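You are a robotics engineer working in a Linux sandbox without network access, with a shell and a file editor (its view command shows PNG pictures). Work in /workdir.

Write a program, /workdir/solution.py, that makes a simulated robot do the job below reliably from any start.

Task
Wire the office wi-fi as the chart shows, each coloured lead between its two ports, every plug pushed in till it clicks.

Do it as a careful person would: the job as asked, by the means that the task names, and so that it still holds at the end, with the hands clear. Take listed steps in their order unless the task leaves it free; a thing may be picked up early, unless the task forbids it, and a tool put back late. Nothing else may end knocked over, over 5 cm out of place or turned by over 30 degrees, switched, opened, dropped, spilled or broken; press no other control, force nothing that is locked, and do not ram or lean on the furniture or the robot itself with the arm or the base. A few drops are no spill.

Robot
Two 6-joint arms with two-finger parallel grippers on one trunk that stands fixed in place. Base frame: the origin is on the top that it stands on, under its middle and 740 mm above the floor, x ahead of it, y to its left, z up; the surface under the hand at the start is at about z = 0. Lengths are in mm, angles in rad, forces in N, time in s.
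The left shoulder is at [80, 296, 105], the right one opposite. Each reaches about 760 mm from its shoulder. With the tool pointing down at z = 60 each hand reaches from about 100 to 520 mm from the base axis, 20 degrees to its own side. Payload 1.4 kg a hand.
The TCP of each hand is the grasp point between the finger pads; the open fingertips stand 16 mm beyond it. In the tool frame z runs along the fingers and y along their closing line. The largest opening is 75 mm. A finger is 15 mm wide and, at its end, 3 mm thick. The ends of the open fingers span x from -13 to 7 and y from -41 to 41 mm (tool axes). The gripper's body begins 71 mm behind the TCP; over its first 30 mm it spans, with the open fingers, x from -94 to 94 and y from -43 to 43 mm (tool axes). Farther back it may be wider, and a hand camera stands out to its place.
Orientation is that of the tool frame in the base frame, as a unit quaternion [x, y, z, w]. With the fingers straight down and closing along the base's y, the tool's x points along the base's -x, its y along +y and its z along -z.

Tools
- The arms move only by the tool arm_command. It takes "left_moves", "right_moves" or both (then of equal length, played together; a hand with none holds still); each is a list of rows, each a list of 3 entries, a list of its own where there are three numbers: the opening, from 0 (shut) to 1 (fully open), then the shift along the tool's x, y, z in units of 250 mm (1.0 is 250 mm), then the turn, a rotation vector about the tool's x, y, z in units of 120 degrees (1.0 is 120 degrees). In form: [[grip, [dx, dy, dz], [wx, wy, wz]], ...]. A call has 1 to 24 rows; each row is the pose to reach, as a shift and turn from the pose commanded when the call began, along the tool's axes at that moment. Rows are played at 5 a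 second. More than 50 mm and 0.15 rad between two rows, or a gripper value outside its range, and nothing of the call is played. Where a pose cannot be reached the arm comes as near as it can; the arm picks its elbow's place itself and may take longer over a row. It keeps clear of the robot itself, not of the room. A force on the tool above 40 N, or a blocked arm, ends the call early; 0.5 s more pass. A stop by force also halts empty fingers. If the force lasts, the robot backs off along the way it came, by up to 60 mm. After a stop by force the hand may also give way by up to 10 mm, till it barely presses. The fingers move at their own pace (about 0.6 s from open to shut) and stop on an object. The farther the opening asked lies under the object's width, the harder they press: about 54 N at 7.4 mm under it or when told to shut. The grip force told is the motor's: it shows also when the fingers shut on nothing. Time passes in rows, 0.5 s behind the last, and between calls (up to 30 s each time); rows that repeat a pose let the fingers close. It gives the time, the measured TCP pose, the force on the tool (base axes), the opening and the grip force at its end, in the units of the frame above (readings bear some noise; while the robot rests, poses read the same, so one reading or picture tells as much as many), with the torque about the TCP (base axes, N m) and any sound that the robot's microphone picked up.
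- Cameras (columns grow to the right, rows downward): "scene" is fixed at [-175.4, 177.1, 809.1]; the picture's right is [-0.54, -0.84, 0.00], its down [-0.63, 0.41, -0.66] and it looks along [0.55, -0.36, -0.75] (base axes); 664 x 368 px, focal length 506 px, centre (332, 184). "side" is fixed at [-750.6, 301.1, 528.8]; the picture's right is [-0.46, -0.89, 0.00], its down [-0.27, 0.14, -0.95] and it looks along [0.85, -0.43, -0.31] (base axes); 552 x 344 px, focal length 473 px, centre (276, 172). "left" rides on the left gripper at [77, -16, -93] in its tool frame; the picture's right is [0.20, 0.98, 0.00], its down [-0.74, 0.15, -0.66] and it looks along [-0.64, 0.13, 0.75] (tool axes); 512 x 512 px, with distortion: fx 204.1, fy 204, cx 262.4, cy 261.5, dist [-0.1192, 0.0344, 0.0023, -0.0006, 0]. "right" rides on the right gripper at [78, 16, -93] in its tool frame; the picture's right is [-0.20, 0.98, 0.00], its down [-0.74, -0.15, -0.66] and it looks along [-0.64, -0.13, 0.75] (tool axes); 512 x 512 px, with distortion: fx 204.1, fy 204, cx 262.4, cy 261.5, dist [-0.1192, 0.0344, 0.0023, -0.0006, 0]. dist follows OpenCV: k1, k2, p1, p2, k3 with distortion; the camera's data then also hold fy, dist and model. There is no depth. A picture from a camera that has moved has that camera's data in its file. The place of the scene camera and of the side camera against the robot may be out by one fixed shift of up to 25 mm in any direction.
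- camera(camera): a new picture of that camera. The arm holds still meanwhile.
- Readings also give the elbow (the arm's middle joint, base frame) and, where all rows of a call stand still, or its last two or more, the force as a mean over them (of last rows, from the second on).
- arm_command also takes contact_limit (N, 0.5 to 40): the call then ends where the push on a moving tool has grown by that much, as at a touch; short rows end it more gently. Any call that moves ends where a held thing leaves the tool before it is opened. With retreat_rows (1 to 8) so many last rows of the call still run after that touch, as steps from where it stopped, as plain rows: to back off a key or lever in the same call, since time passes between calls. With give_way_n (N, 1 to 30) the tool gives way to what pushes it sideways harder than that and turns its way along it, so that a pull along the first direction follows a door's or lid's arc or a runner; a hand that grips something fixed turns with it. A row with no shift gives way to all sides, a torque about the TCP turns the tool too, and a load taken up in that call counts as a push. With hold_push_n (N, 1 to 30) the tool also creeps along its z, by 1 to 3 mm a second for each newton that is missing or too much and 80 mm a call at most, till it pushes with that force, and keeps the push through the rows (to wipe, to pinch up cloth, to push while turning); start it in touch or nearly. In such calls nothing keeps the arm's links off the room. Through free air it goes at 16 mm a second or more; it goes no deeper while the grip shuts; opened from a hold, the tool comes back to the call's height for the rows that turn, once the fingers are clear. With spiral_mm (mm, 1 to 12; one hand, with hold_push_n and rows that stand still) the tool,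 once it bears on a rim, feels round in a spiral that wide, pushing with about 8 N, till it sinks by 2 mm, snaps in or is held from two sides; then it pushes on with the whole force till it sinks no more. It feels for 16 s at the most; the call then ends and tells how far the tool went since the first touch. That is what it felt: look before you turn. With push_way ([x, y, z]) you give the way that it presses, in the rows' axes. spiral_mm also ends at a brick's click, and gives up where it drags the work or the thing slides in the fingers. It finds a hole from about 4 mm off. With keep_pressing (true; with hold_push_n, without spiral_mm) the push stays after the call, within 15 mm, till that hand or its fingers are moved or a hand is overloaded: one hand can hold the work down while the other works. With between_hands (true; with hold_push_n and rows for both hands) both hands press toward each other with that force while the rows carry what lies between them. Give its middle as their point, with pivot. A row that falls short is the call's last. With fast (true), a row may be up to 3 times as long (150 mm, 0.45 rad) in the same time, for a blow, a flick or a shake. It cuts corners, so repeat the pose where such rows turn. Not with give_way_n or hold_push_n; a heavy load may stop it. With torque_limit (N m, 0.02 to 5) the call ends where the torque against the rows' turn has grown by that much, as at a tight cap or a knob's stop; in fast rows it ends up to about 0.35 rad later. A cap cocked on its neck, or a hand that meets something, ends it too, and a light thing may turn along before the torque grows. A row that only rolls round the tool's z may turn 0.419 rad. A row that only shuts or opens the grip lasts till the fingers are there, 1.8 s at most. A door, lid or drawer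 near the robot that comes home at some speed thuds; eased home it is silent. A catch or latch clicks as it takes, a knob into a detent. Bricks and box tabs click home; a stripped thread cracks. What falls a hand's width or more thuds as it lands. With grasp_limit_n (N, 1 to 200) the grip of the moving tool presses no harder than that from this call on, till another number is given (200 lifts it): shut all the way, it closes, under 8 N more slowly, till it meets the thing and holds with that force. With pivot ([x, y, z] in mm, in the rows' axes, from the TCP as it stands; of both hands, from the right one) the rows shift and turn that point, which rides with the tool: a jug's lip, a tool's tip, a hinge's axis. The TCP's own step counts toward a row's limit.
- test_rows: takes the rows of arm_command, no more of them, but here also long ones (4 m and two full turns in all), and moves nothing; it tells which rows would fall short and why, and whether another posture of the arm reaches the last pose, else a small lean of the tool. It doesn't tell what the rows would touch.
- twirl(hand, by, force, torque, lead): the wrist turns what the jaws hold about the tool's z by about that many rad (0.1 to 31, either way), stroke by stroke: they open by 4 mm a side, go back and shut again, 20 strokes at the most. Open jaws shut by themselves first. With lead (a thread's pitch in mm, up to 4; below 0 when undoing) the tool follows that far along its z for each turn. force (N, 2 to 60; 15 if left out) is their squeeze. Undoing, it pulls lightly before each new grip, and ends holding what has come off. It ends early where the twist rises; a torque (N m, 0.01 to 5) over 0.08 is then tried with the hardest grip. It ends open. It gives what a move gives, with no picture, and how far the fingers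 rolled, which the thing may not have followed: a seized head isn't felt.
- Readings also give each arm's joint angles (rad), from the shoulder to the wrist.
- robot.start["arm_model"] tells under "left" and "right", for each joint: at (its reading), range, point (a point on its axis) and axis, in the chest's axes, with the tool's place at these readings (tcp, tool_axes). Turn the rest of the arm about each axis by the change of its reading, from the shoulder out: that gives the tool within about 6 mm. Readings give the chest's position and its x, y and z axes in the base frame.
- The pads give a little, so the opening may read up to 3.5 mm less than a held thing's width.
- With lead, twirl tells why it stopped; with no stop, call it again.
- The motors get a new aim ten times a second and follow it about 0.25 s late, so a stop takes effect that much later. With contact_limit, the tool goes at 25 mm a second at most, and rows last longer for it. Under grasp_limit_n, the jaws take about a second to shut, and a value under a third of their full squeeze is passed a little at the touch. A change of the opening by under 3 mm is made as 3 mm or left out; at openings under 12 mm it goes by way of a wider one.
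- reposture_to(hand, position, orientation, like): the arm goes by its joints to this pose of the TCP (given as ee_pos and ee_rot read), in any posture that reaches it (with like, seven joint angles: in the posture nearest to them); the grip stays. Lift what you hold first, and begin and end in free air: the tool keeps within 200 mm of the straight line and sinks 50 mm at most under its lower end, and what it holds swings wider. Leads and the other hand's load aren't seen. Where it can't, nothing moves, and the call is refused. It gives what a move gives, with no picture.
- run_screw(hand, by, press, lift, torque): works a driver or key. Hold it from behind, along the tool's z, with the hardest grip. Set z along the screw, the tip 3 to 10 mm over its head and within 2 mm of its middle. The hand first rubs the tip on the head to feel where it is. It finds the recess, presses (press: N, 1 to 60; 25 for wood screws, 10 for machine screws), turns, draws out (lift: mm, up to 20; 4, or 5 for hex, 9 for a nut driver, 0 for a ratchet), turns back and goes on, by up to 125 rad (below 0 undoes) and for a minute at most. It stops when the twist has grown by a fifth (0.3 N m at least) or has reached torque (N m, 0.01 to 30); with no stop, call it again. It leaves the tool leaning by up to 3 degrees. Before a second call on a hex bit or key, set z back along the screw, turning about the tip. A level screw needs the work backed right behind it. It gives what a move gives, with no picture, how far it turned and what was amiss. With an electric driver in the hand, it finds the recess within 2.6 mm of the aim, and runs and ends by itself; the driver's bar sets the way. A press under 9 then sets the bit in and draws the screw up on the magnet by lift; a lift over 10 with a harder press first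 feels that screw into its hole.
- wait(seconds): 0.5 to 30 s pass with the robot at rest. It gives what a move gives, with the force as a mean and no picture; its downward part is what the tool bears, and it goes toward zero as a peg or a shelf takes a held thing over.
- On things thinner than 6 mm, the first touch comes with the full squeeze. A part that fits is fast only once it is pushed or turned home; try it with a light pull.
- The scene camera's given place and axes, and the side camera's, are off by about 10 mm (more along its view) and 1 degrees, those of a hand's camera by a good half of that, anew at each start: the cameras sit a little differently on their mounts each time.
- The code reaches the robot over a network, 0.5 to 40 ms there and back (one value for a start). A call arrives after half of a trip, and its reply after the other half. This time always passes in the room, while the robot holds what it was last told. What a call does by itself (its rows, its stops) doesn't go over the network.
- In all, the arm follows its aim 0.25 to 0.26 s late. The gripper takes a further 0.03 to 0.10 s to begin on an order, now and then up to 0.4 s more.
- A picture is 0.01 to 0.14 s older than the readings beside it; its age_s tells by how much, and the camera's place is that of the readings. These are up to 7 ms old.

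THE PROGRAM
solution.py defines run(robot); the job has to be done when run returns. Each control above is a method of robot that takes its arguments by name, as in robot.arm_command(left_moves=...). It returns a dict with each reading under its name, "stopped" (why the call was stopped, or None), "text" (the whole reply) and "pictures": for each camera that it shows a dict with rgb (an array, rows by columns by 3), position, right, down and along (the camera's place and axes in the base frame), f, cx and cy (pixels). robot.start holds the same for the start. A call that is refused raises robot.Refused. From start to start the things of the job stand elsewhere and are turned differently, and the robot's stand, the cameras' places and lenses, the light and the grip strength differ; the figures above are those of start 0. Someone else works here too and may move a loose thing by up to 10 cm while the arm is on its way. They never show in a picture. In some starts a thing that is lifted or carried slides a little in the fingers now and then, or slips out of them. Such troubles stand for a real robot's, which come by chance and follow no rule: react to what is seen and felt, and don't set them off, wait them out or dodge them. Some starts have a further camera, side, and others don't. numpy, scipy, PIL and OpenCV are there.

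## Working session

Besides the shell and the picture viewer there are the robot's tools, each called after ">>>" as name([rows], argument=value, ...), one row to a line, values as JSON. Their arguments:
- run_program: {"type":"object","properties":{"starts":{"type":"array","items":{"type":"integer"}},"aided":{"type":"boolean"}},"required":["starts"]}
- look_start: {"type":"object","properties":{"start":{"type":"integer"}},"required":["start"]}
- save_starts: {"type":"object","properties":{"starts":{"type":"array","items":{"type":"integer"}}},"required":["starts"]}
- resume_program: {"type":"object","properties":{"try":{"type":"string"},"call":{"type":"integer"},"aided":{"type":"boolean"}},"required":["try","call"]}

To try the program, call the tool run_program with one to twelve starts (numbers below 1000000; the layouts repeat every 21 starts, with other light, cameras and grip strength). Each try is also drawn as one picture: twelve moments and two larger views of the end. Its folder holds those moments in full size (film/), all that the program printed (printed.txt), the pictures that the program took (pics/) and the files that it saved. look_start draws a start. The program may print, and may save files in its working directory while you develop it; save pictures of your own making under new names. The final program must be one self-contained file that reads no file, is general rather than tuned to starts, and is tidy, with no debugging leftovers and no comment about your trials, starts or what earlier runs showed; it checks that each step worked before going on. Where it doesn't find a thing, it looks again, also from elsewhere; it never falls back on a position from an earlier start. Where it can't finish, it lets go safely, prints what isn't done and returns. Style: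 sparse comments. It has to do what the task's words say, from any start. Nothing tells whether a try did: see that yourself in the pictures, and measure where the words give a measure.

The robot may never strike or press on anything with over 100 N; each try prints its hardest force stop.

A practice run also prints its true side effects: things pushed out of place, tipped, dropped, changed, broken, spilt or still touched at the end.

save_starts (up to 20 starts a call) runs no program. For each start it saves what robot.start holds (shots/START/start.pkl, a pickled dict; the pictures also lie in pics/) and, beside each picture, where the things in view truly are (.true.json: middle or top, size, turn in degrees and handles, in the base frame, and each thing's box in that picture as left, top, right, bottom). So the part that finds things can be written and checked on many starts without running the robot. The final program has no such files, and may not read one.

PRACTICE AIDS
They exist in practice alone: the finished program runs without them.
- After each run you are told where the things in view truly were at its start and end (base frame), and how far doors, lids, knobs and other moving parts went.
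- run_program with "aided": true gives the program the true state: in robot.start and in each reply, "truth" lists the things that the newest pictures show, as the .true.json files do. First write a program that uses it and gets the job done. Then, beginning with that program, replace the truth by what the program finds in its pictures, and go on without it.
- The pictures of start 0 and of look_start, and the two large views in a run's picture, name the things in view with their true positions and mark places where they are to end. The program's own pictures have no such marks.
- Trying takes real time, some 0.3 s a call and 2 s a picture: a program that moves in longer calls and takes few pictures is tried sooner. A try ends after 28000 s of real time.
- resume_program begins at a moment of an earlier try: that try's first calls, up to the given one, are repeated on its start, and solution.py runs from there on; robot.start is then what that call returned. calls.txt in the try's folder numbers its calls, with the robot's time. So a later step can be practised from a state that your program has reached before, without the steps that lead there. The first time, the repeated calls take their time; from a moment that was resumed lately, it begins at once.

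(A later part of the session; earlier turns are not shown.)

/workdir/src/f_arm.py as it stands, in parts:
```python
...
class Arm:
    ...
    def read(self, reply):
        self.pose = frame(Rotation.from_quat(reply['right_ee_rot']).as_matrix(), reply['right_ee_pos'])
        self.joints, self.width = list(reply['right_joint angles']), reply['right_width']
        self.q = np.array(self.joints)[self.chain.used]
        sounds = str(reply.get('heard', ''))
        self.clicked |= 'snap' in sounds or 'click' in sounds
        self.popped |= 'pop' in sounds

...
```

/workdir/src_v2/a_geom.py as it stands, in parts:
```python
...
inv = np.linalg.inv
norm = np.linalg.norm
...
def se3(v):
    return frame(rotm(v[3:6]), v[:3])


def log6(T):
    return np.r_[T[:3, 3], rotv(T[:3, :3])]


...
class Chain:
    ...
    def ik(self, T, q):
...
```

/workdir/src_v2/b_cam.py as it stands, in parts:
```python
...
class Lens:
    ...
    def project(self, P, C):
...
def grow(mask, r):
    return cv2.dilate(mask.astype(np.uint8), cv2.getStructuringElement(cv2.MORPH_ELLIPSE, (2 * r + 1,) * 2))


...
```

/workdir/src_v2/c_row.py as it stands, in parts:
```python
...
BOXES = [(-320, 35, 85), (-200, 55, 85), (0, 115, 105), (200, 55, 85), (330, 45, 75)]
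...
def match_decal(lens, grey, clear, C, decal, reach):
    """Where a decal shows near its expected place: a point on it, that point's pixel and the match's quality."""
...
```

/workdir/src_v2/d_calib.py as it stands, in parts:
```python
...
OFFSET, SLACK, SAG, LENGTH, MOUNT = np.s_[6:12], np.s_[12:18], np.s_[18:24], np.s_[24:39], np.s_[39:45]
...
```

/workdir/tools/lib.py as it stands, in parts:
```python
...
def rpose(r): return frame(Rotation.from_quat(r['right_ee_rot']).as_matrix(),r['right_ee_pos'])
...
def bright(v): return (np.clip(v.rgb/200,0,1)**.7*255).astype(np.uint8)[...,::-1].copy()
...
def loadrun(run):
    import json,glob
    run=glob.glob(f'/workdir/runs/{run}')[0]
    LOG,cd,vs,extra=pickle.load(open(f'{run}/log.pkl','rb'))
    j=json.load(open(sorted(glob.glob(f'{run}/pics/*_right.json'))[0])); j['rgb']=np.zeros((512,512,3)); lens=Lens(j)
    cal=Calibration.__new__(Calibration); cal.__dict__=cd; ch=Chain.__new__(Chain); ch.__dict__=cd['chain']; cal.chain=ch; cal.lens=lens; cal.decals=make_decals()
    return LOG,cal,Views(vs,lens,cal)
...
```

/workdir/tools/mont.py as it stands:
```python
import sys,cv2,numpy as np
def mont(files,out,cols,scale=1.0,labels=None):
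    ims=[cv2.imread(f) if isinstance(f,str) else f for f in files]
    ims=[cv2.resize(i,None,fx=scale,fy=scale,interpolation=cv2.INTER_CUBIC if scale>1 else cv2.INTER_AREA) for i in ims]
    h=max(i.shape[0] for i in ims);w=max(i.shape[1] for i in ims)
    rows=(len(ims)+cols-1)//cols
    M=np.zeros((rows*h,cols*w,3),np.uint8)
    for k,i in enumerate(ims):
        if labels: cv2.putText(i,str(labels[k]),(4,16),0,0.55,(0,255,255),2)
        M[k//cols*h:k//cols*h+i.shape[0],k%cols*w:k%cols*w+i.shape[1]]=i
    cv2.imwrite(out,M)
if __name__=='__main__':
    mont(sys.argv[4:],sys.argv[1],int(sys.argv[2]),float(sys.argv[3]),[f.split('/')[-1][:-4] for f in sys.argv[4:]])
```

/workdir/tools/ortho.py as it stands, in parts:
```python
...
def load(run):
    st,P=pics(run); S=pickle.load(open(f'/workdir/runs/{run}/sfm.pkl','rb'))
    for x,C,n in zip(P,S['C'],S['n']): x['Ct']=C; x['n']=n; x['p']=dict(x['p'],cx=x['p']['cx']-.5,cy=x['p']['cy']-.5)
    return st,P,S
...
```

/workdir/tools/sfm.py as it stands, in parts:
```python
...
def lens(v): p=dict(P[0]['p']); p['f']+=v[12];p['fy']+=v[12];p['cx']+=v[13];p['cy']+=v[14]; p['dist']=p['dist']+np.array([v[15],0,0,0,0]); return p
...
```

View /workdir/view/a.png

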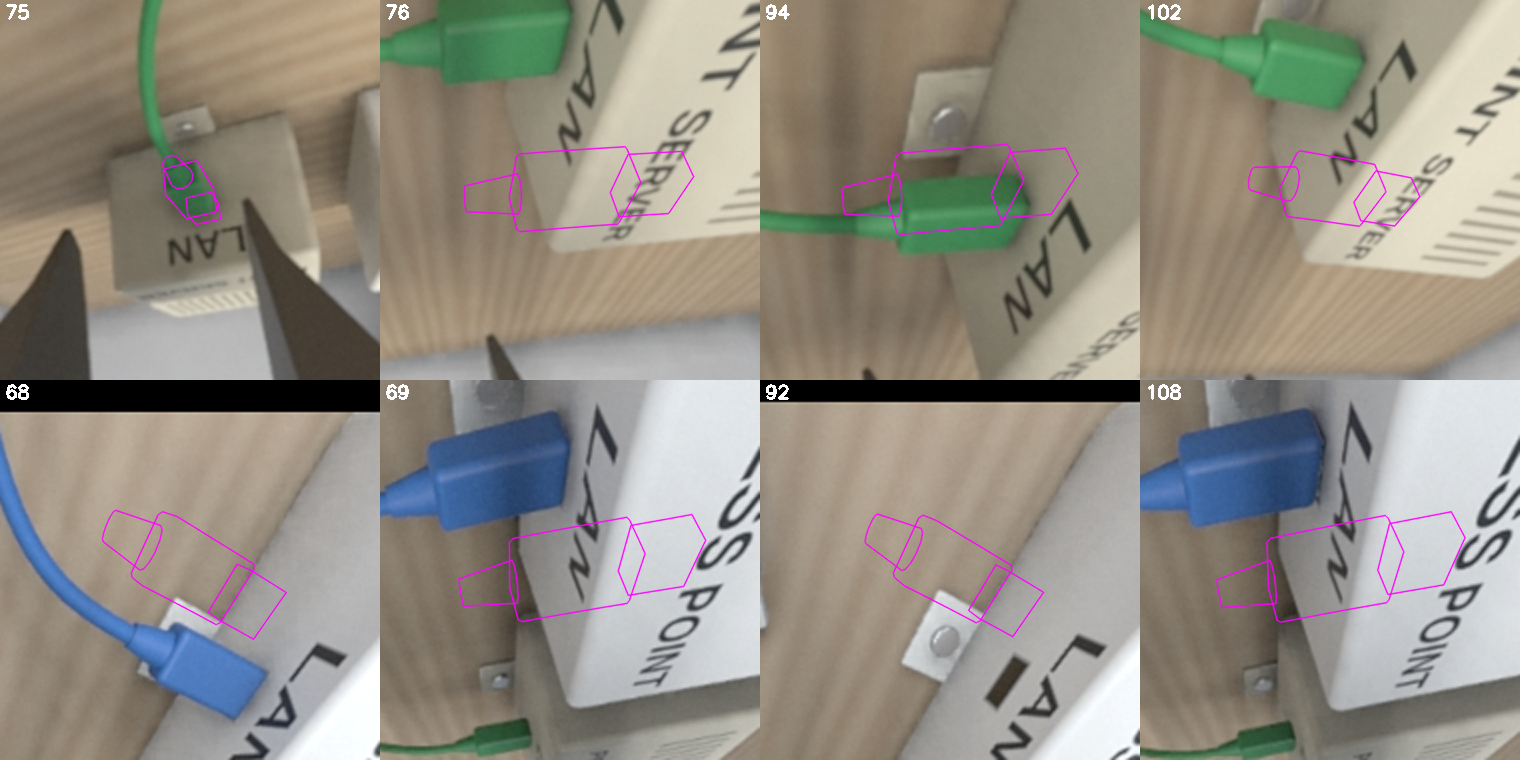

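```bash
cd /workdir/tools; cat ../src/d_calib.py; grep -E "view [0-9]+ marks|SEATED|STEP|SETBACK|captured" ../runs/015_start35/notes.txt | sed -n 50,95p | cut -c1-150
```

```text
# ---------------------------------------------------------------- where the hand truly is

PLAY = np.array([2.9, 0.7, 0.5, 0.6, 1.8, 1.2]) * 1e-3
OFFSET, SLACK, SAG, LENGTH, MOUNT = np.s_[6:12], np.s_[12:18], np.s_[18:24], np.s_[24:39], np.s_[39:45]
PICTURE_SPREAD = np.array([0.2, 0.2, 0.2, 0.001, 0.001, 0.001])
PIXEL_NOISE = 0.15


class View:
    """A picture of the hand camera, with the arm's state when it was taken."""

    def __init__(self, lens, picture, q, slack, width):
        self.lens, self.rgb = lens, np.asarray(picture['rgb']).astype(np.float32)
        self.grey = self.rgb.mean(2)
        axes = np.array([picture['right'], picture['down'], picture['along']], float).T
        self.read = frame(Rotation.from_matrix(axes).as_matrix(), picture['position'])
        self.q, self.slack, self.width = q, slack.copy(), width
        self.points, self.pixels = np.zeros((0, 3)), np.zeros((0, 2))
        self.C = self.tool = self.hand = self.hidden = None
        self.maps = {}

    def values(self, image, points, covered=None):
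        """The image at these points of the desk frame; nan where they can't be seen."""
        uv = self.lens.project(points, self.C)
        blind = self.hidden if covered is None else self.hidden | covered
        return np.where(self.lens.inside(uv, 2) & (sample(blind, uv) == 0), sample(image, uv), np.nan)

    def forget(self):
        self.rgb = self.grey = self.hand = self.hidden = self.maps = None


class Calibration:
    """The errors of the arm's readings (base, joint offsets, play, sag, links, camera), fitted to the boxes' labels."""

    def __init__(self, chain, lens, nominal):
        self.chain, self.lens, self.nominal = chain, lens, nominal
        self.decals, self.views, self.base = make_decals(), [], np.eye(4)
        self.mean, spread = np.zeros(45), np.ones(45)
        spread[:6] = 60, 60, 15, 0.03, 0.03, 0.2
        spread[OFFSET] = 1e-4, 0.02, 0.02, 0.025, 0.025, 0.03
        self.mean[SLACK], spread[SLACK] = PLAY, PLAY * 0.25
        self.mean[SAG], spread[SAG] = (0, 7e-4, 9e-4, 0.007, 0.025, 0), (1e-5, 4e-4, 8e-4, 0.003, 0.006, 1e-5)
        spread[LENGTH] = 0.8
        self.information = np.diag(spread ** -2.0)
        self.theta = self.mean.copy()

    def set_mount(self, v, information):
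        self.mean[MOUNT] = self.theta[MOUNT] = v
        self.information[MOUNT, MOUNT] = information

    @property
    def mount(self):
        return self.nominal @ se3(self.theta[MOUNT])

    def effects(self, q, slack):
        """Maps from the parameters to the joints' errors and to the shift that the links' errors cause."""
        T, p, axes = self.chain.links(q)
        masses = [(1.2, (p[1] + p[2]) / 2, 2), (0.9, (p[2] + p[3]) / 2, 3), (0.4, p[3], 3), (0.4, p[4], 5),
                  (0.7, apply(T, (-44, 0, -100)), 6)]
        levers = np.array([sum(m * (c - p[i]) for m, c, link in masses if link > i) for i in range(6)])
        torque = (np.cross(levers, (0, 0, -9.81e-3)) * axes).sum(1)
        joints, links = np.zeros((6, 45)), np.zeros((3, 45))
        joints[:, OFFSET], joints[:, SLACK], joints[:, SAG] = np.eye(6), -np.diag(slack), np.diag(torque)
        across = np.cross(axes[:5], [axes[1], p[2] - p[1], p[3] - p[2], axes[4], axes[5]])
        across /= norm(across, axis=1)[:, None]
        links[:, LENGTH] = np.vstack([axes[:5], across, np.cross(axes[:5], across)]).T
        return inv(T), joints, links

    def correction(self, q, slack):
        """What turns a read pose into the true one in the desk frame."""
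        undo, joints, links = self.effects(q, slack)
        return se3(self.theta) @ self.base @ shift(*links @ self.theta) @ self.chain.fk(q + joints @ self.theta) @ undo

    def predict(self, view):
        return self.correction(view.q, view.slack) @ view.read @ se3(self.theta[MOUNT])

    def sensitivity(self, view, C):
        _, joints, links = self.effects(view.q, view.slack)
        _, p, axes = self.chain.links(view.q + joints @ self.theta)
        B, R = se3(self.theta) @ self.base, C[:3, :3]
        p, axes = apply(B, p), axes @ B[:3, :3].T
        A = np.hstack([np.cross(axes, C[:3, 3] - p) @ R, axes @ R]).T @ joints
        A[:3] += R.T @ B[:3, :3] @ links
        A[:3, :3] = A[3:, 3:6] = R.T
        A[:3, 3:6] = (np.cross(np.eye(3), C[:3, 3]) @ R).T
        A[:, MOUNT] = np.eye(6)
        return A

    def observe(self, view, C, reach):
        clear = 1 - grow(view.hidden, 2)
        found = [m for m in (match_decal(self.lens, view.grey, clear, C, d, reach) for d in self.decals) if m]
        view.points = np.array([m[0] for m in found]).reshape(-1, 3)
        view.pixels = np.array([m[1] for m in found]).reshape(-1, 2)

    def settle(self, view, spread=PICTURE_SPREAD, tolerance=2.0):
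        """Fits one picture's own pose; returns the pull of its marks on the predicted pose."""
        C, e = self.predict(view), np.zeros(6)
        pull, H = np.zeros(6), np.zeros((6, 6))
        if len(view.points):
            r, J = jacobian(lambda v: (self.lens.project(view.points, C @ se3(v)) - view.pixels).ravel(), 6)
            for scale in tolerance * np.array([16, 6, 2, 1, 1]):
                miss = ((r + J @ e).reshape(-1, 2) ** 2).sum(1) / (scale * PIXEL_NOISE) ** 2
                w = np.repeat(1 / (1 + miss), 2) / PIXEL_NOISE ** 2
                H, g = J.T @ (J * w[:, None]), J.T @ (w * r)
                e = -np.linalg.solve(H + np.diag(spread ** -2.0), g)
            view.misfit = norm((r + J @ e).reshape(-1, 2), axis=1)
            share = inv(np.eye(6) + H * spread ** 2)
            pull, H = share @ g, share @ H
        view.C = C @ se3(e)
        view.tool = view.C @ inv(self.mount)
        return C, pull, H

    def fit(self, rounds=2, tolerance=2.0):
        for _ in range(rounds):
            H, g = self.information.copy(), self.information @ (self.theta - self.mean)
            for view in self.views:
                C, pull, h = self.settle(view, tolerance=tolerance)
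                A = self.sensitivity(view, C)
                H, g = H + A.T @ h @ A, g + A.T @ pull
            self.theta -= np.linalg.solve(H, g)
        for view in self.views:
            self.settle(view, tolerance=tolerance)

    def acquire(self, views):
        """Finds the row in the pictures and fits everything to it; false if the row isn't in them."""
        self.views = list(views)
        v, information = fit_mount(self.lens, self.nominal, [view.grey for view in views], np.median([view.width for view in views]))
        self.set_mount(v, information)
        for view in views:
            view.hand = view.hidden = hand_mask(self.lens, self.mount, view.width)
        starts = sorted(((find_router(self.lens, view.grey, view.read @ se3(v), self.decals), view) for view in views[1:-1]),
                        key=lambda s: -s[0][0])
        for (score, desk), best in starts:
            if score < 0.6:
                break
            self.base = inv(heading((*desk[:2, 3], 0), yaw_of(desk)))
            self.theta, self.views = self.mean.copy(), [best]
            self.observe(best, inv(desk) @ best.read @ se3(v), 8)
            self.fit(4, 30)
            for view in sorted(views, key=lambda other: norm(other.read[:3, 3] - best.read[:3, 3])):
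                self.observe(view, self.predict(view), 16)
                self.views += [view] * (view is not best)
                self.fit(2, 30)
                self.fit(2, 6)
            for reach in (6, 3):
                for view in views:
                    self.observe(view, view.C, reach)
                self.fit(3)
            if sum((view.misfit < 0.5).sum() for view in views if len(view.points)) >= 5 * len(views):
                return True
        return False

    def add(self, view, bodies):
        """Takes in a new picture; the bodies are known things that hide parts of it."""
        view.hand = hand_mask(self.lens, self.mount, view.width)
        view.hidden = view.hand | grow(self.lens.fill(bodies, self.predict(view)), 1)
        self.observe(view, self.predict(view), 6)
        self.settle(view, PICTURE_SPREAD * 4)
        self.observe(view, view.C, 3)
        self.views = self.views[:5] + self.views[5:][-30:] + [view]
        self.fit(1)
[122]   SEATED green print server LAN True
[123]     view 39 marks 2 tool [329.06 -23.32  49.55  90.43  33.39   0.07] res [ 0.09 -0.43 -0.35]
[125] STEP blue
[127]     view 40 marks 4 tool [184.3  -75.29  73.8   52.71   0.05   0.16] res [0.16 0.04 0.08]
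[129]     view 41 marks 2 tool [154.7  -65.07  74.07  25.93  31.55   0.01] res [-0.07  0.08  0.28]
[131]     view 42 marks 5 tool [100.39 -54.46  51.34 132.73  32.83  -0.3 ] res [-0.3  -0.23  0.01]
[135]     view 43 marks 4 tool [ 99.93 -54.83  18.   132.88  32.87  -0.08] res [ 0.03 -0.43 -0.14]
[138]     view 44 marks 5 tool [199.8  -44.3   49.77  90.14  32.92   0.2 ] res [-0.03 -0.45  0.24]
[143]     view 45 marks 5 tool [199.07 -42.47  52.71  90.07  33.04   0.03] res [-0.12 -0.31  0.45]
[146]   captured blue access point LAN try 3
[147]   SEATED blue access point LAN True
[148]     view 46 marks 4 tool [199.04 -22.92  49.77  90.4   33.63   0.4 ] res [ 0.17 -0.05 -0.03]
[150] STEP blue
[152]     view 47 marks 4 tool [174.15 -52.36  74.    69.6   20.46   0.12] res [ 0.13 -0.22 -0.11]
[154]     view 48 marks 1 tool [176.26 -84.74  74.35   6.11  31.34  -0.12] res [-0.13  0.11  0.06]
[156]     view 49 marks 3 tool [150.33 -53.    52.52 138.47  32.52  -0.13] res [ 0.16 -0.05  0.25]
[160]     view 50 marks 2 tool [150.43 -52.27  17.85 138.54  32.88  -0.13] res [-0.12  0.02  0.17]
[163]     view 51 marks 5 tool [ 26.44 -43.96  49.72  89.9   32.88  -0.31] res [-0.61  0.18 -0.04]
[164]   captured blue router LAN 1 try 0
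[165]   SEATED blue router LAN 1 True
[166]     view 52 marks 5 tool [ 26.94 -25.64  49.81  90.49  33.13   0.07] res [-0.18 -0.28  0.05]
[168] STEP green
[170]     view 53 marks 2 tool [ 132.11 -173.79   77.14   88.21    0.37    0.11] res [ 0.06  0.2  -0.11]
[172]     view 54 marks 1 tool [ 149.73 -259.71   75.13   24.59   19.7    -0.25] res [-0.24 -0.04 -0.24]
[174]     view 55 marks 5 tool [ 185.78 -274.97   74.94   68.55   19.53   -0.2 ] res [-0.01  0.09 -0.03]
[176]     view 56 marks 1 tool [ 124.62 -294.44   52.1    17.98    0.36    0.06] res [ 0.15 -0.23 -0.3 ]
[180]     view 57 marks 1 tool [ 124.36 -293.43   17.55   18.04    0.05    0.11] res [ 0.26 -0.25 -0.35]
[185] STEP green
[187]     view 58 marks 5 tool [   9.27 -128.74   74.64   85.04   -0.14   -0.11] res [-0.22  0.23  0.03]
[189]     view 59 marks 5 tool [ 94.34 -85.73  74.84  87.57  19.64  -0.22] res [-0.33  0.01 -0.18]
[191]     view 60 marks 4 tool [  51.72 -124.04   51.71  149.85   32.69   -0.13] res [0.11 0.1  0.21]
[195]     view 61 marks 3 tool [  50.24 -124.74   19.27  148.11   25.11   -0.26] res [-0.05  0.02 -0.36]
[198]     view 62 marks 5 tool [ 80.4  -44.96  49.7   90.04  32.86   0.02] res [-0.14  0.05 -0.11]
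[199]   captured green router LAN 2 try 0
[200]   SEATED green router LAN 2 True
[201]     view 63 marks 5 tool [ 80.73 -25.46  49.03  89.99  32.63   0.4 ] res [ 0.83 -0.63 -0.02]
[205]     view 64 marks 3 tool [-327.47  -20.6    93.66   94.14   10.29    0.07] res [ 0.05  0.07 -0.04]
[207]     view 65 marks 3 tool [-224.42   13.85  119.03  106.29   10.2    -0.19] res [ 0.3   0.03 -0.05]
[209]     view 66 marks 6 tool [-95.56  -1.75 119.72  99.87  19.78  -0.13] res [0.13 0.6  0.14]
[211]     view 67 marks 5 tool [111.51 -23.47 118.91  66.85  19.96  -0.11] res [-0.1   0.29  0.13]
[213]     view 68 marks 0 tool [295.64 -35.23  97.87  31.03  12.9    0.46] res [ 0.16 -0.01  0.17]
[215]     view 69 marks 0 tool [250.21 -57.    78.21   0.69  32.05   0.37] res [-0.23 -0.09  0.1 ]
[217]     view 70 marks 0 tool [388.6  -44.68  97.22  36.32  32.56   0.33] res [-0.05  0.02  0.19]
[217] STEP blue
[219]     view 71 marks 1 tool [222.94 -88.13  73.3   60.11  -0.08   0.27] res [ 0.16  0.11 -0.07]
[221]     view 72 marks 5 tool [ -4.6  -50.99  74.46  82.17   0.49   0.03] res [-0.03  0.38  0.07]
```

```bash
cd /workdir/tools; cat > bx.py <<'E'
from lib import *
# bx.py RUN i,j : boxes drawn over views
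LOG,cal,V=loadrun(sys.argv[1]); ims=[]
for i in map(int,sys.argv[2].split(',')):
    v=V[i]; im=bright(v)
    for x,h,d in BOXES:
        c=np.array([[x-h,0,0],[x+h,0,0],[x+h,0,72],[x-h,0,72],[x-h,0,0]],float)
        for a,b in zip(c,c[1:]):
            P=a+(b-a)*np.linspace(0,1,20)[:,None]
            ok=((P-v.C[:3,3])@v.C[:3,2])>20
            if ok.sum()>1: cv2.polylines(im,[np.int32(v.lens.project(P[ok],v.C)*16)],False,(255,0,255),1,cv2.LINE_AA,4)
    cv2.putText(im,str(i),(5,18),0,0.6,(255,255,255),2); ims.append(im); print(i,v.q,v.C[:3,3],LOG[v.call-1][2]['text'][:0])
while len(ims)%3: ims.append(ims[0]*0)
cv2.imwrite('/workdir/view/a.png',np.vstack([np.hstack(ims[k:k+3]) for k in range(0,len(ims),3)]))
E
python3 bx.py 015_start35 67,68,69,70,71,92; grep -n -A12 "view 67 marks" ../runs/015_start35/notes.txt | cut -c1-200
```

```text
67 [ 0.19  0.21  1.61  0.93  1.51 -0.21] [  52.25 -117.3   178.28] 
68 [-0.14  0.96  0.5   1.4   1.6   0.07] [200.   -73.04 170.42] 
69 [-0.03  0.37  1.6   0.68  1.95  0.62] [130.42 -41.18 113.48] 
70 [-0.26  0.84  0.79  0.89  1.52 -0.13] [ 281.76 -101.76  131.37] 
71 [-0.09  0.67  1.13  1.29  1.58 -0.39] [ 167.01 -151.22  166.71] 
92 [-0.14  0.95  0.51  1.4   1.6   0.07] [197.85 -73.85 172.4 ] 
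396:[211]     view 67 marks 5 tool [111.51 -23.47 118.91  66.85  19.96  -0.11] res [-0.1   0.29  0.13]
397-[211]   standing out blue -1 0.04
398-[211]   INSPECT router LAN 1 -1 True
399-[211]   standing out green 0 0.08
400-[211]   INSPECT router LAN 2 0 True
401-[211]   travel [288.23 -43.68  95.    30.58  10.     0.  ] routes 2 wanted 10 spare 3.6
402-[212]         arm 10 t 367.6 w 59.9
403-[212]   OFF [-10.97   2.53  -0.98  -0.01  -0.05  -0.  ]
404-[213]     view 68 marks 0 tool [295.64 -35.23  97.87  31.03  12.9    0.46] res [ 0.16 -0.01  0.17]
405-[213]   standing out blue -1 0.96
406-[213]   travel [247.52 -56.75  75.     0.58  32.    -0.  ] routes 3 wanted 10 spare 3.4
407-[214]         arm 7 t 370.0 w 59.9
408-[215]     view 69 marks 0 tool [250.21 -57.    78.21   0.69  32.05   0.37] res [-0.23 -0.09  0.1 ]
```

View /workdir/view/a.png

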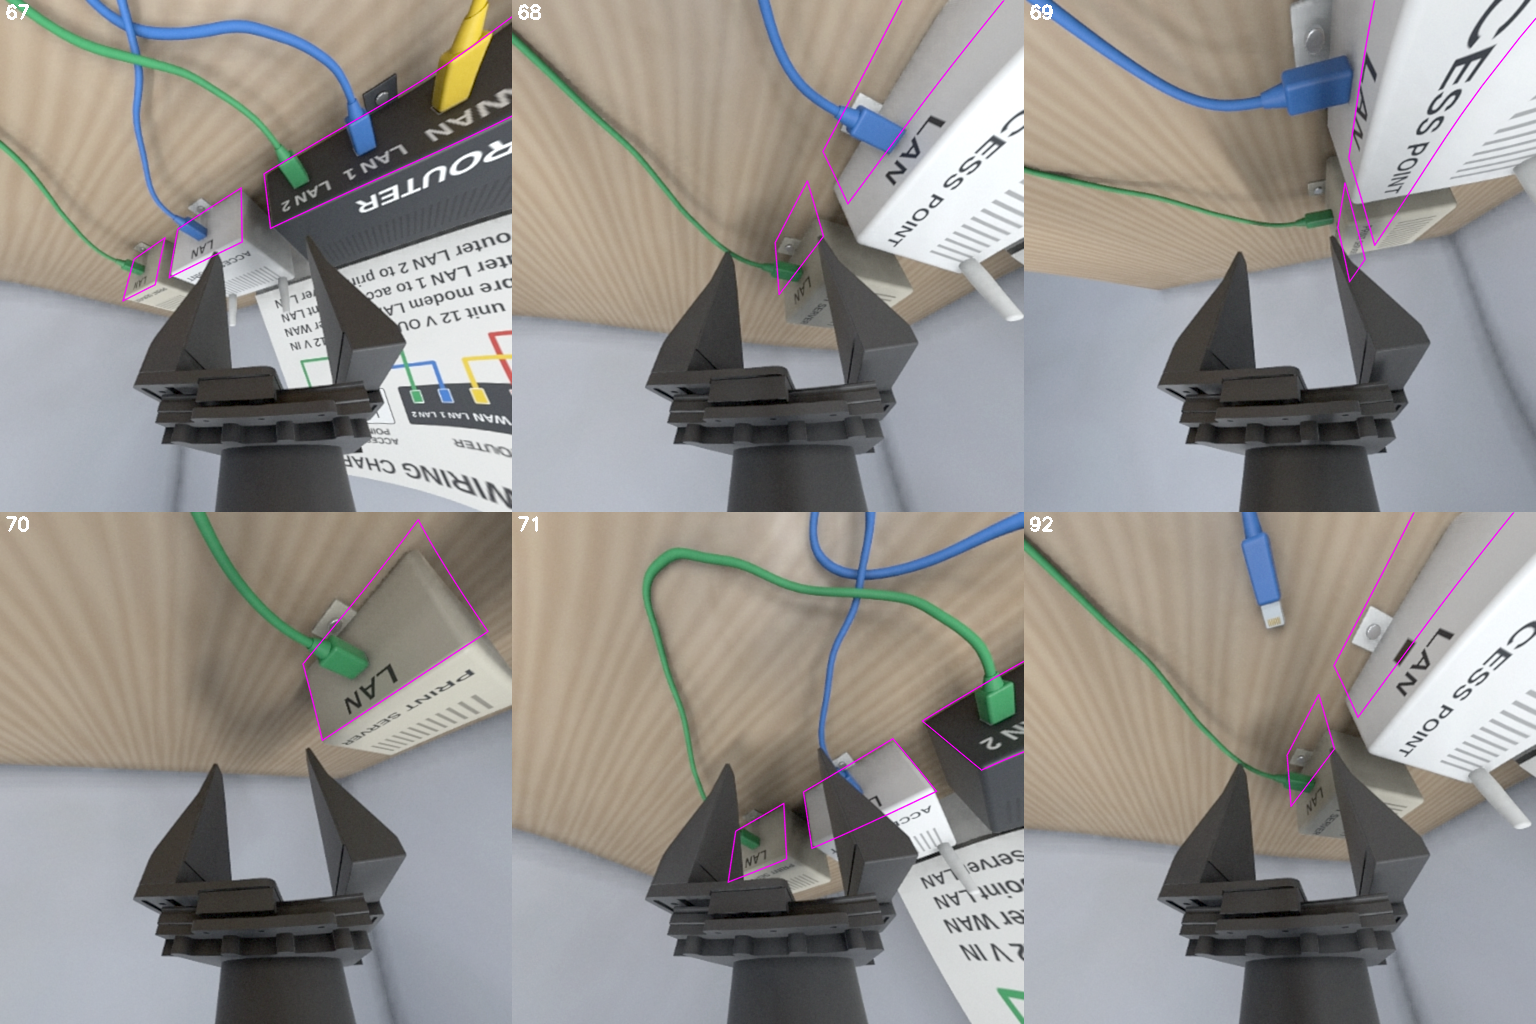

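```bash
cd /workdir/tools; cat > t2.py <<'E'
from lib import *
import glob
for run in ['015_start35','015_start31','015_start33']:
    LOG,cal,V=loadrun(run)
    print(run, [k for k in LOG[V.vs[10]['call']-1][2].keys() if k not in ('text',)][:30] if run.endswith('35') else '')
    for i,d in enumerate(V.vs):
        c=d['call']-1
        if i<5: continue
        a,b=LOG[c-1][2],LOG[c][2]
        if 'right_ee_pos' not in b: print('no readings'); break
        dd=log6(inv(rpose(a))@rpose(b))*U
        if norm(dd[:3])>0.4 or len(d['points'])==0: print('  ',i,'moved',dd,'dt',round(b['clock']-a['clock'],2),'marks',len(d['points']), 'rows',len(LOG[c-1][1].get('right_moves',[])))
E
python3 t2.py | head -60
```

```text
015_start35 ['stopped', 'taken', 'truth']
no readings
015_start31 
no readings
015_start33 
no readings
```

```bash
cd /workdir/tools; cat > t2.py <<'E'
from lib import *
import glob,json
for run in ['015_start35','015_start31','015_start33']:
    LOG,cal,V=loadrun(run)
    print(run)
    if run.endswith('35'): c=V.vs[68]['call']-1; print(LOG[c][2]['text'][:300], LOG[c][2]['taken']); print(LOG[c-1][2]['text'][:900])
    for i,d in enumerate(V.vs):
        c=d['call']-1
        if i<5: continue
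        a=LOG[c-1][2]
        if 'right_ee_pos' not in a: continue
        dd=log6(inv(rpose(a)@cal.nominal)@d['read'])*U
        if norm(dd[:3])>0.8 or len(d['points'])==0: print('  ',i,'moved',dd,'marks',len(d['points']), 'rows',len(LOG[c-1][1].get('right_moves',[])))
E
python3 t2.py | head -70; cat ../runs/015_start35/pics/*_right.json | tail -1 | cut -c1-600; ls ../runs/015_start35/pics | head -3
```

```text
015_start35
taken 
clock: 367.6
left_ee_pos: [300.0, 242.3, 293.8]
left_ee_rot: [0.001, 0.969, -0.063, 0.238]
left_force: [-0.1, -0.1, 0.0]
left_torque: [0.02, -0.01, -0.02]
left_width: 75.0
left_finger_force: 0.1
left_joint angles: [0.175, -0.171, 0.0, 1.295, 1.52, 1.529, 0.183]
left_elbow: [35.1, 303.9, 365.0]
right_ee_pos: [553.3, -371.6, 100.6]
right_ee_rot: [0.105, 0.984, -0.021, 0.141]
right_force: [-7.8, -0.1, -3.4]
right_torque: [-0.03, -0.24, 0.08]
right_width: 59.9
right_finger_force: 0.0
right_joint angles: [-0.14, 0.962, 0.0, 0.496, 1.4, 1.602, 0.068]
right_elbow: [294.1, -333.1, 256.1]
right joints allow a turn about the tool's z of: [1.92, -2.094]
chest position: [0.2, 0.2, 105.1]
chest axes: [[1.0, 0.0, 0.0], [0.0, 1.0, 0.0], [0.0, 0.0, 1.0]]
stops so far: 2
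   22 moved [-0.57  0.6  -0.32  0.07 -0.08 -0.  ] marks 0 rows 14
   23 moved [-0.3   0.34 -0.11  0.04 -0.05  0.02] marks 0 rows 18
   68 moved [-0.07  0.19  0.01 -0.04 -0.    0.05] marks 0 rows 10
   69 moved [-0.35  0.16 -0.3   0.05  0.09  0.09] marks 0 rows 7
   70 moved [ 0.15  0.12 -0.11 -0.04 -0.03  0.04] marks 0 rows 18
   73 moved [-0.07 -0.34  0.04 -0.07  0.06 -0.03] marks 0 rows 12
   74 moved [-0.8   0.12 -0.21  0.04  0.11  0.1 ] marks 0 rows 5
   85 moved [ 0.37  0.55  0.52  0.1  -0.06 -0.04] marks 4 rows 6
   92 moved [ 0.16  0.13  0.07 -0.02 -0.05  0.06] marks 0 rows 10
   93 moved [ 0.   -0.02 -0.18 -0.02 -0.01  0.11] marks 0 rows 6
   107 moved [-0.28  0.15 -0.11 -0.05 -0.03  0.12] marks 0 rows 10
   108 moved [-0.31 -0.16  0.08 -0.06  0.    0.11] marks 0 rows 7
015_start31
   38 moved [ 0.    0.13  0.34  0.12  0.07 -0.01] marks 0 rows 10
   40 moved [ 0.02  0.33  0.39  0.11 -0.07 -0.07] marks 0 rows 10
   41 moved [ 0.11  0.55  0.33  0.11  0.04 -0.06] marks 0 rows 2
   44 moved [-0.01  0.8   0.51  0.12 -0.03 -0.09] marks 0 rows 20
   45 moved [ 0.32  0.35  0.67  0.09 -0.07 -0.07] marks 0 rows 2
   60 moved [-0.16  0.65  0.38  0.11  0.01 -0.12] marks 0 rows 14
   61 moved [-0.21  0.41  0.28  0.07 -0.04 -0.02] marks 0 rows 2
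   62 moved [-0.09  0.66  0.45  0.1   0.04  0.05] marks 7 rows 23
   72 moved [-0.2   0.36  0.32 -0.03  0.11 -0.01] marks 0 rows 10
   74 moved [-0.05  0.12  0.14  0.08 -0.03 -0.01] marks 0 rows 5
   76 moved [-0.46 -0.24  0.58  0.07 -0.05 -0.06] marks 0 rows 16
   77 moved [-0.02  0.42  0.42  0.08  0.07 -0.03] marks 0 rows 7
   78 moved [-0.04  0.27  0.28  0.06  0.07  0.02] marks 0 rows 7
   79 moved [-0.21 -0.07  0.01  0.08 -0.02 -0.09] marks 0 rows 2
   82 moved [-0.49  0.09  0.19  0.13  0.09 -0.01] marks 0 rows 4
   83 moved [-0.11  0.37  0.34  0.17  0.09  0.03] marks 0 rows 9
   86 moved [-0.13  0.11  0.33  0.13  0.02 -0.  ] marks 0 rows 4
   93 moved [ 0.01  0.51  0.15 -0.04 -0.04 -0.1 ] marks 0 rows 20
   94 moved [-0.4   0.21 -0.18  0.11 -0.02 -0.02] marks 0 rows 11
   100 moved [-0.13  0.44  0.24  0.    0.05  0.03] marks 0 rows 9
   102 moved [ 0.    0.24  0.18  0.1  -0.03 -0.02] marks 0 rows 4
   104 moved [-0.56  0.52  0.33 -0.23  0.14 -0.12] marks 1 rows 5
   111 moved [-0.11  0.75  0.5  -0.04 -0.01  0.04] marks 0 rows 10
   113 moved [-0.2  -0.12  0.25  0.05  0.05 -0.07] marks 0 rows 5
015_start33
   25 moved [-0.47  0.47  0.56 -0.03  0.19  0.01] marks 1 rows 2
   30 moved [-0.81  0.28  0.06  0.03  0.    0.04] marks 0 rows 14
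   31 moved [-0.7   0.5   0.21  0.06 -0.09  0.01] marks 0 rows 13
   77 moved [0.   0.28 0.33 0.03 0.03 0.04] marks 0 rows 5
{"position": [323.9, -280.9, 211.6], "right": [0.2019, 0.9794, -0.0015], "down": [0.7612, -0.1559, 0.6294], "along": [0.6162, -0.1283, -0.7771], "f": 204.1, "cx": 262.4, "cy": 261.5, "fy": 204.0, "dist": [-0.1192, 0.0344, 0.0023, -0.0006, 0], "model": "radial", "age_s": 0.112}{"position": [349.5, -416.1, 182.3], "right": [-0.5773, 0.8087, 0.1125], "down": [0.2679, 0.0574, 0.9617], "along": [0.7713, 0.5854, -0.2498], "f": 204.1, "cx": 262.4, "cy": 261.5, "fy": 204.0, "dist": [-0.1192, 0.0344, 0.0023, -0.0006, 0], "model": "radial", "age_s": 0.086}{"position": [229.0, -331.4, 230.1], "right": [-
000_left.json
000_left.png
000_right.json
```

```bash
cd /workdir/tools; cat > t2.py <<'E'
from lib import *
import glob,json
for run,ids in [('015_start35',(67,68,69,70,71,92,93,94,95,107,108)),('015_start31',(75,76,93,94,102,113))]:
    LOG,cal,V=loadrun(run)
    js=[json.load(open(f)) for f in sorted(glob.glob(f'../runs/{run}/pics/*_right.json'))]
    for i in ids:
        v=V[i]; j=[k for k in js if norm(np.array(k['position'])-v.read[:3,3])<0.01]
        a=LOG[v.call-2]; 
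        q=cal.chain.ik(rpose(a[2]),v.q)
        print(run[4:],i,'age',[k['age_s'] for k in j],'q',v.q,'slack',v.slack,'ik-q',(q-v.q)*57.3, 'F',a[2]['right_force'],a[2]['right_torque'])
    print(cal.theta[OFFSET]*57.3,cal.theta[SAG],cal.theta[LENGTH], cal.chain.range)
E
python3 t2.py
```

```text
start35 67 age [0.091] q [ 0.19  0.21  1.61  0.93  1.51 -0.21] slack [-1.    1.   -1.    1.   -0.13 -1.  ] ik-q [-0.   -0.07  0.03  0.01  0.02 -0.06] F [-3.3, -0.4, -1.5] [0.02, -0.05, -0.02]
start35 68 age [0.082] q [-0.14  0.96  0.5   1.4   1.6   0.07] slack [-1.  1. -1.  1.  1.  1.] ik-q [ 0.01 -0.14  0.2  -0.1   0.06  0.01] F [-7.8, -0.1, -3.4] [-0.03, -0.24, 0.08]
start35 69 age [0.114] q [-0.03  0.37  1.6   0.68  1.95  0.62] slack [ 1. -1.  1. -1.  1.  1.] ik-q [-0.04  0.05  0.04 -0.02  0.06  0.1 ] F [-0.5, 0.7, 1.1] [0.01, 0.04, 0.0]
start35 70 age [0.095] q [-0.26  0.84  0.79  0.89  1.52 -0.13] slack [-1.  1. -1.  1.  1.  1.] ik-q [-0.05 -0.07  0.08 -0.08 -0.04 -0.03] F [-9.7, 2.9, -2.3] [-0.03, -0.06, 0.05]
start35 71 age [0.084] q [-0.09  0.67  1.13  1.29  1.58 -0.39] slack [ 1. -1.  1.  1.  1. -1.] ik-q [-0.03 -0.17  0.31 -0.12 -0.05 -0.06] F [-3.5, 0.5, -1.0] [0.03, -0.04, -0.07]
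start35 92 age [0.111] q [-0.14  0.95  0.51  1.4   1.6   0.07] slack [-1.  1. -1.  1.  1.  1.] ik-q [-0.05 -0.23  0.39 -0.25 -0.01 -0.05] F [0.9, 0.3, -0.4] [0.02, -0.14, 0.08]
start35 93 age [0.106] q [-0.32  0.85  0.84  0.92  1.24 -0.63] slack [-1. -1.  1. -1. -1. -1.] ik-q [ 0.01 -0.14  0.24 -0.14  0.03 -0.02] F [6.4, -1.9, 1.7] [-0.01, 0.04, -0.05]
start35 94 age [0.104] q [-0.22  0.82  0.93  0.82  1.83  0.37] slack [ 1. -1.  1. -1.  1.  1.] ik-q [-0.03  0.01 -0.16  0.07 -0.11  0.02] F [-6.3, 0.9, -2.0] [0.01, -0.02, 0.04]
start35 95 age [0.093] q [-0.32  0.85  0.85  0.92  1.24 -0.63] slack [-1.    0.99 -1.    1.   -1.   -1.  ] ik-q [ 0.01 -0.07  0.16 -0.08  0.02  0.09] F [-3.7, 0.2, -0.7] [0.01, 0.01, -0.09]
start35 107 age [0.09] q [-0.14  0.95  0.52  1.4   1.59  0.07] slack [-1.  1. -1.  1.  1.  1.] ik-q [-0.05 -0.05  0.06 -0.09  0.09 -0.04] F [3.9, -0.4, 0.8] [-0.03, -0.09, 0.09]
start35 108 age [0.088] q [-0.03  0.37  1.6   0.67  1.95  0.63] slack [ 1. -1.  1. -1.  1.  1.] ik-q [-0.08 -0.02  0.03  0.06 -0.   -0.08] F [0.4, 0.0, 1.8] [-0.03, 0.03, 0.02]
[ 0.    0.44 -0.14  3.63 -0.59  1.74] [0.   0.   0.   0.01 0.03 0.  ] [ 0.01 -0.16 -0.16 -0.16 -0.36  0.76  0.04 -0.29  0.19  0.18  0.16  0.86 -0.    0.36  1.16] [[-2.58  3.02]
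 [-1.54  2.06]
 [ 0.03  2.6 ]
 [-1.54  1.54]
 [ 0.03  3.11]
 [-2.06  2.06]]
start31 75 age [0.019] q [-0.26  0.97  0.63  1.23  1.16 -0.77] slack [-1. -1.  1.  1. -1. -1.] ik-q [-0.03  0.31 -0.5   0.28  0.02 -0.09] F [7.5, -2.7, 1.6] [0.01, 0.04, -0.04]
start31 76 age [0.027] q [-0.22  1.1   0.42  1.21  1.82  0.43] slack [-1.  1. -1.  1.  1.  1.] ik-q [ 0.03  0.32 -0.74  0.42 -0.04  0.04] F [-5.2, 0.6, -0.7] [0.03, 0.07, 0.08]
start31 93 age [0.046] q [-0.26  0.97  0.63  1.25  1.16 -0.77] slack [-1.  1. -1.  1. -1. -1.] ik-q [-0.    0.19 -0.32  0.2  -0.02 -0.06] F [-8.2, 2.9, -1.6] [-0.04, 0.05, -0.04]
start31 94 age [0.029] q [-0.22  1.04  0.53  1.13  1.82  0.43] slack [ 1.   -0.23  1.   -1.    1.    1.  ] ik-q [-0.02  0.14 -0.19  0.06  0.04 -0.  ] F [8.0, -2.6, 1.1] [0.01, 0.04, 0.02]
start31 102 age [0.02] q [-0.25  1.03  0.44  1.2   1.68  0.18] slack [-1.  1. -1.  1. -1. -1.] ik-q [ 0.03  0.11 -0.21  0.02 -0.06 -0.05] F [-7.7, 2.1, -1.4] [-0.02, -0.03, -0.03]
start31 113 age [0.047] q [-0.25  1.02  0.48  1.18  1.68  0.18] slack [-1.  1. -1.  1. -1. -1.] ik-q [ 0.03  0.38 -0.64  0.33  0.01  0.05] F [-5.6, 2.9, -1.4] [-0.01, -0.04, -0.06]
[-0.    0.26 -0.8  -3.71 -0.33 -2.1 ] [ 0.    0.    0.    0.01  0.02 -0.  ] [ 0.01  0.04  0.04  0.04  0.32  1.36  0.11  0.16 -0.45  1.03 -0.04  1.27  0.51 -0.32  2.52] [[-2.58  3.02]
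 [-1.54  2.06]
 [ 0.03  2.6 ]
 [-1.54  1.54]
 [ 0.03  3.11]
 [-2.06  2.06]]
```

```bash
cd /workdir/tools; cat > t2.py <<'E'
from lib import *
def refind(cal,v):
    best=None
    for rx in np.radians(np.arange(-16,17,4)):
        for ry in np.radians(np.arange(-16,17,4)):
            C=v.C@se3(np.array([0,0,0,rx,ry,0]))
            clear=1-grow(v.hand,2)
            f=[m for m in (match_decal(v.lens,v.grey,clear,C,d,10) for d in cal.decals[-6:]) if m and m[2]>0.7]
            s=sum(m[2] for m in f)
            if best is None or s>best[0]: best=(s,f,C,rx,ry)
    return best
for run,ids in [('015_start35',(68,69,70,92,108)),('015_start31',(76,94,102,113))]:
    LOG,cal,V=loadrun(run)
    for i in ids:
        v=V[i]; s,f,C,rx,ry=refind(cal,v)
        pts=np.array([m[0] for m in f]); px=np.array([m[1] for m in f])
        if not len(f): print(i,'none'); continue
        print(run[4:],i,len(f),'shift px',(px-v.lens.project(pts,v.C)).ravel(),'dist',norm(pts-v.C[:3,3],axis=1), 'prev q',V.vs[i-1]['q']-v.q)
        kw=LOG[v.call-2][1]['right_moves']; print('     rows',[np.round(np.array(r[1])*250).tolist() for r in kw[-4:]],[np.round(np.array(r[2])*120).tolist() for r in kw[-4:]],'dt',LOG[v.call-2][2]['clock']-[l for l in LOG[:v.call-2] if 'clock' in l[2]][-1][2]['clock'],len(kw))
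E
python3 t2.py
```

```text
start35 68 1 shift px [ 6.66 33.55] dist [187.71] prev q [ 0.33 -0.75  1.11 -0.47 -0.09 -0.28]
     rows [[-8.0, -147.0, 26.0], [-18.0, -158.0, 32.0], [-24.0, -168.0, 39.0], [-26.0, -175.0, 47.0]] [[3.0, 5.0, 15.0], [5.0, 7.0, 21.0], [8.0, 9.0, 28.0], [11.0, 10.0, 34.0]] dt 3.1000000000000227 10
69 none
start35 70 1 shift px [-1.47  9.51] dist [134.99] prev q [ 0.23 -0.47  0.81 -0.21  0.43  0.75]
     rows [[-61.0, -2.0, 13.0], [-87.0, 2.0, 30.0], [-110.0, 4.0, 47.0], [-131.0, 4.0, 65.0]] [[-26.0, 3.0, -48.0], [-23.0, 2.0, -42.0], [-20.0, 0.0, -36.0], [-18.0, -1.0, -30.0]] dt 4.600000000000023 18
start35 92 1 shift px [ 9.56 45.47] dist [153.09] prev q [ 0.33 -0.76  1.1  -0.48 -0.09 -0.28]
     rows [[-8.0, -147.0, 27.0], [-19.0, -158.0, 33.0], [-25.0, -168.0, 40.0], [-27.0, -175.0, 48.0]] [[3.0, 5.0, 15.0], [5.0, 7.0, 21.0], [8.0, 9.0, 28.0], [11.0, 10.0, 34.0]] dt 3.0 10
108 none
76 none
start31 94 1 shift px [ 4.24 13.72] dist [103.94] prev q [-0.04 -0.07  0.1   0.12 -0.66 -1.2 ]
     rows [[10.0, -33.0, -3.0], [9.0, -38.0, -3.0], [8.0, -44.0, -4.0], [6.0, -50.0, -5.0]] [[28.0, 4.0, 47.0], [32.0, 3.0, 52.0], [36.0, 1.0, 58.0], [40.0, -1.0, 63.0]] dt 3.099999999999966 11
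102 none
start31 113 1 shift px [ -9.55 -61.96] dist [146.1] prev q [ 0.2  -0.54  1.   -0.35  0.27  0.51]
     rows [[-58.0, 15.0, 16.0], [-84.0, 17.0, 26.0], [-107.0, 14.0, 37.0], [-126.0, 8.0, 48.0]] [[-4.0, 1.0, -7.0], [-7.0, 2.0, -10.0], [-9.0, 1.0, -14.0], [-12.0, 1.0, -17.0]] dt 2.3999999999999773 5
```

```bash
cd /workdir; sed -n 208,218p runs/015_start35/calls.txt | cut -c1-150; cp solution.py /tmp/solution_keep.py; cat > solution.py <<'E'
import numpy as np, cv2
def run(robot):
    s=robot.start
    print({k:s[k] for k in s if k.startswith('right') or k=='clock'})
    for k in range(3):
        p=robot.camera(camera='right')['pictures']['right']
        print(p['position'],p['along'],p.get('age_s'))
        cv2.imwrite(f'p{k}.png',np.asarray(p['rgb'])[...,::-1])
        s=robot.wait(seconds=0.5)
        print({k:s[k] for k in s if k.startswith('right') or k=='clock'})
E
```

```text
208 362.4 s arm_command
209 362.4 s camera
210 364.5 s arm_command
211 364.5 s camera
212 367.6 s arm_command
213 367.6 s camera
214 370.0 s arm_command
215 370.0 s camera
216 374.6 s arm_command
217 374.6 s camera
218 376.8 s arm_command
```

>>> resume_program(try="015_start35", call=212)

```text
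start 35: the program ran to its end; ended at 371 s after 6 calls; force stops 0; side effects: none; picture: runs/016_start35/film.png
truly, at the start (base frame, mm): red lead middle [158.0, -179.0, 3.0]; red plug middle [237.0, -292.0, 6.0], turned -137.0 degrees; red plug middle [265.0, -266.0, 6.0], turned -137.0 degrees; yellow lead middle [216.0, -98.0, 3.0]; yellow plug middle [281.0, -199.0, 6.0], turned -138.0 degrees; yellow plug middle [309.0, -174.0, 6.0], turned -138.0 degrees; blue lead middle [440.0, -371.0, 3.0]; blue plug middle [398.0, -256.0, 6.0], turned 10.0 degrees; blue plug middle [437.0, -256.0, 6.0], turned 15.0 degrees; green lead middle [465.0, -461.0, 4.0]; green plug middle [348.0, -383.0, 6.0], turned 49.0 degrees; green plug middle [377.0, -356.0, 6.0], turned 49.0 degrees; wiring chart middle [537.0, 12.0, 163.0], turned -45.0 degrees
truly, at the end (base frame, mm): red lead middle [130.0, -84.0, 16.0]; red plug middle [300.0, -88.0, 39.0], turned -45.0 degrees; red plug middle [131.0, 82.0, 39.0], turned -46.0 degrees; yellow lead middle [200.0, -139.0, 20.0]; yellow plug middle [339.0, -124.0, 38.0], turned -46.0 degrees; yellow plug middle [218.0, -2.0, 38.0], turned -45.0 degrees; blue lead middle [373.0, -290.0, 21.0]; blue plug middle [500.0, -284.0, 38.0], turned -45.0 degrees; blue plug middle [378.0, -162.0, 38.0], turned -45.0 degrees; green lead middle [419.0, -374.0, 19.0]; green plug middle [416.0, -200.0, 38.0], turned -45.0 degrees; green plug middle [592.0, -376.0, 38.0], turned -45.0 degrees; wiring chart middle [537.0, 12.0, 163.0], turned -45.0 degrees
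{'clock': 367.6, 'right_ee_pos': [553.3, -371.6, 100.7], 'right_ee_rot': [0.105, 0.984, -0.021, 0.141], 'right_force': [-7.1, 0.8, -3.4], 'right_torque': [-0.01, -0.2, 0.06], 'right_width': 59.9, 'right_finger_force': 0.0, 'right_joint angles': [-0.14, 0.962, 0.0, 0.496, 1.4, 1.602, 0.068], 'right_elbow': [293.9, -333.0, 256.1], "right joints allow a turn about the tool's z of": [1.92, -2.094]}
[ 458.5 -333.9  167.2] [ 0.7819 -0.3127 -0.5394] 0.082
{'clock': 368.6, 'right_ee_pos': [560.7, -372.7, 103.1], 'right_ee_rot': [0.105, 0.981, -0.021, 0.159], 'right_force': [-8.2, 2.0, -4.3], 'right_mean force': [-8.53, 1.51, -3.7], 'right_torque': [-0.02, -0.33, 0.02], 'right_width': 59.9, 'right_finger_force': 0.0, 'right_joint angles': [-0.14, 0.951, 0.0, 0.51, 1.36, 1.602, 0.068], 'right_elbow': [293.2, -333.0, 257.9]}
[ 463.3 -334.6  166.4] [ 0.8016 -0.3145 -0.5085] 0.088
{'clock': 369.6, 'right_ee_pos': [562.5, -372.9, 105.4], 'right_ee_rot': [0.105, 0.981, -0.021, 0.164], 'right_force': [-9.0, 1.6, -3.6], 'right_mean force': [-8.38, 1.31, -3.54], 'right_torque': [-0.05, -0.37, 0.02], 'right_width': 59.9, 'right_finger_force': 0.1, 'right_joint angles': [-0.14, 0.951, 0.0, 0.501, 1.358, 1.602, 0.068], 'right_elbow': [293.2, -333.0, 257.9]}
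[ 464.3 -334.8  167.5] [ 0.8059 -0.315  -0.5014] 0.085
{'clock': 370.7, 'right_ee_pos': [562.5, -373.0, 105.4], 'right_ee_rot': [0.105, 0.981, -0.021, 0.164], 'right_force': [-8.3, 2.0, -3.3], 'right_mean force': [-8.02, 1.34, -3.36], 'right_torque': [-0.04, -0.37, 0.02], 'right_width': 59.9, 'right_finger_force': 0.0, 'right_joint angles': [-0.14, 0.951, 0.0, 0.501, 1.358, 1.602, 0.068], 'right_elbow': [293.2, -333.0, 257.9]}
```

```bash
cd /workdir; cp /tmp/solution_keep.py solution.py; python3 -c "
import cv2,numpy as np
cv2.imwrite('view/a.png',np.hstack([cv2.imread(f'runs/016_start35/p{k}.png') for k in range(3)]))"
```

```text
(no output)
```

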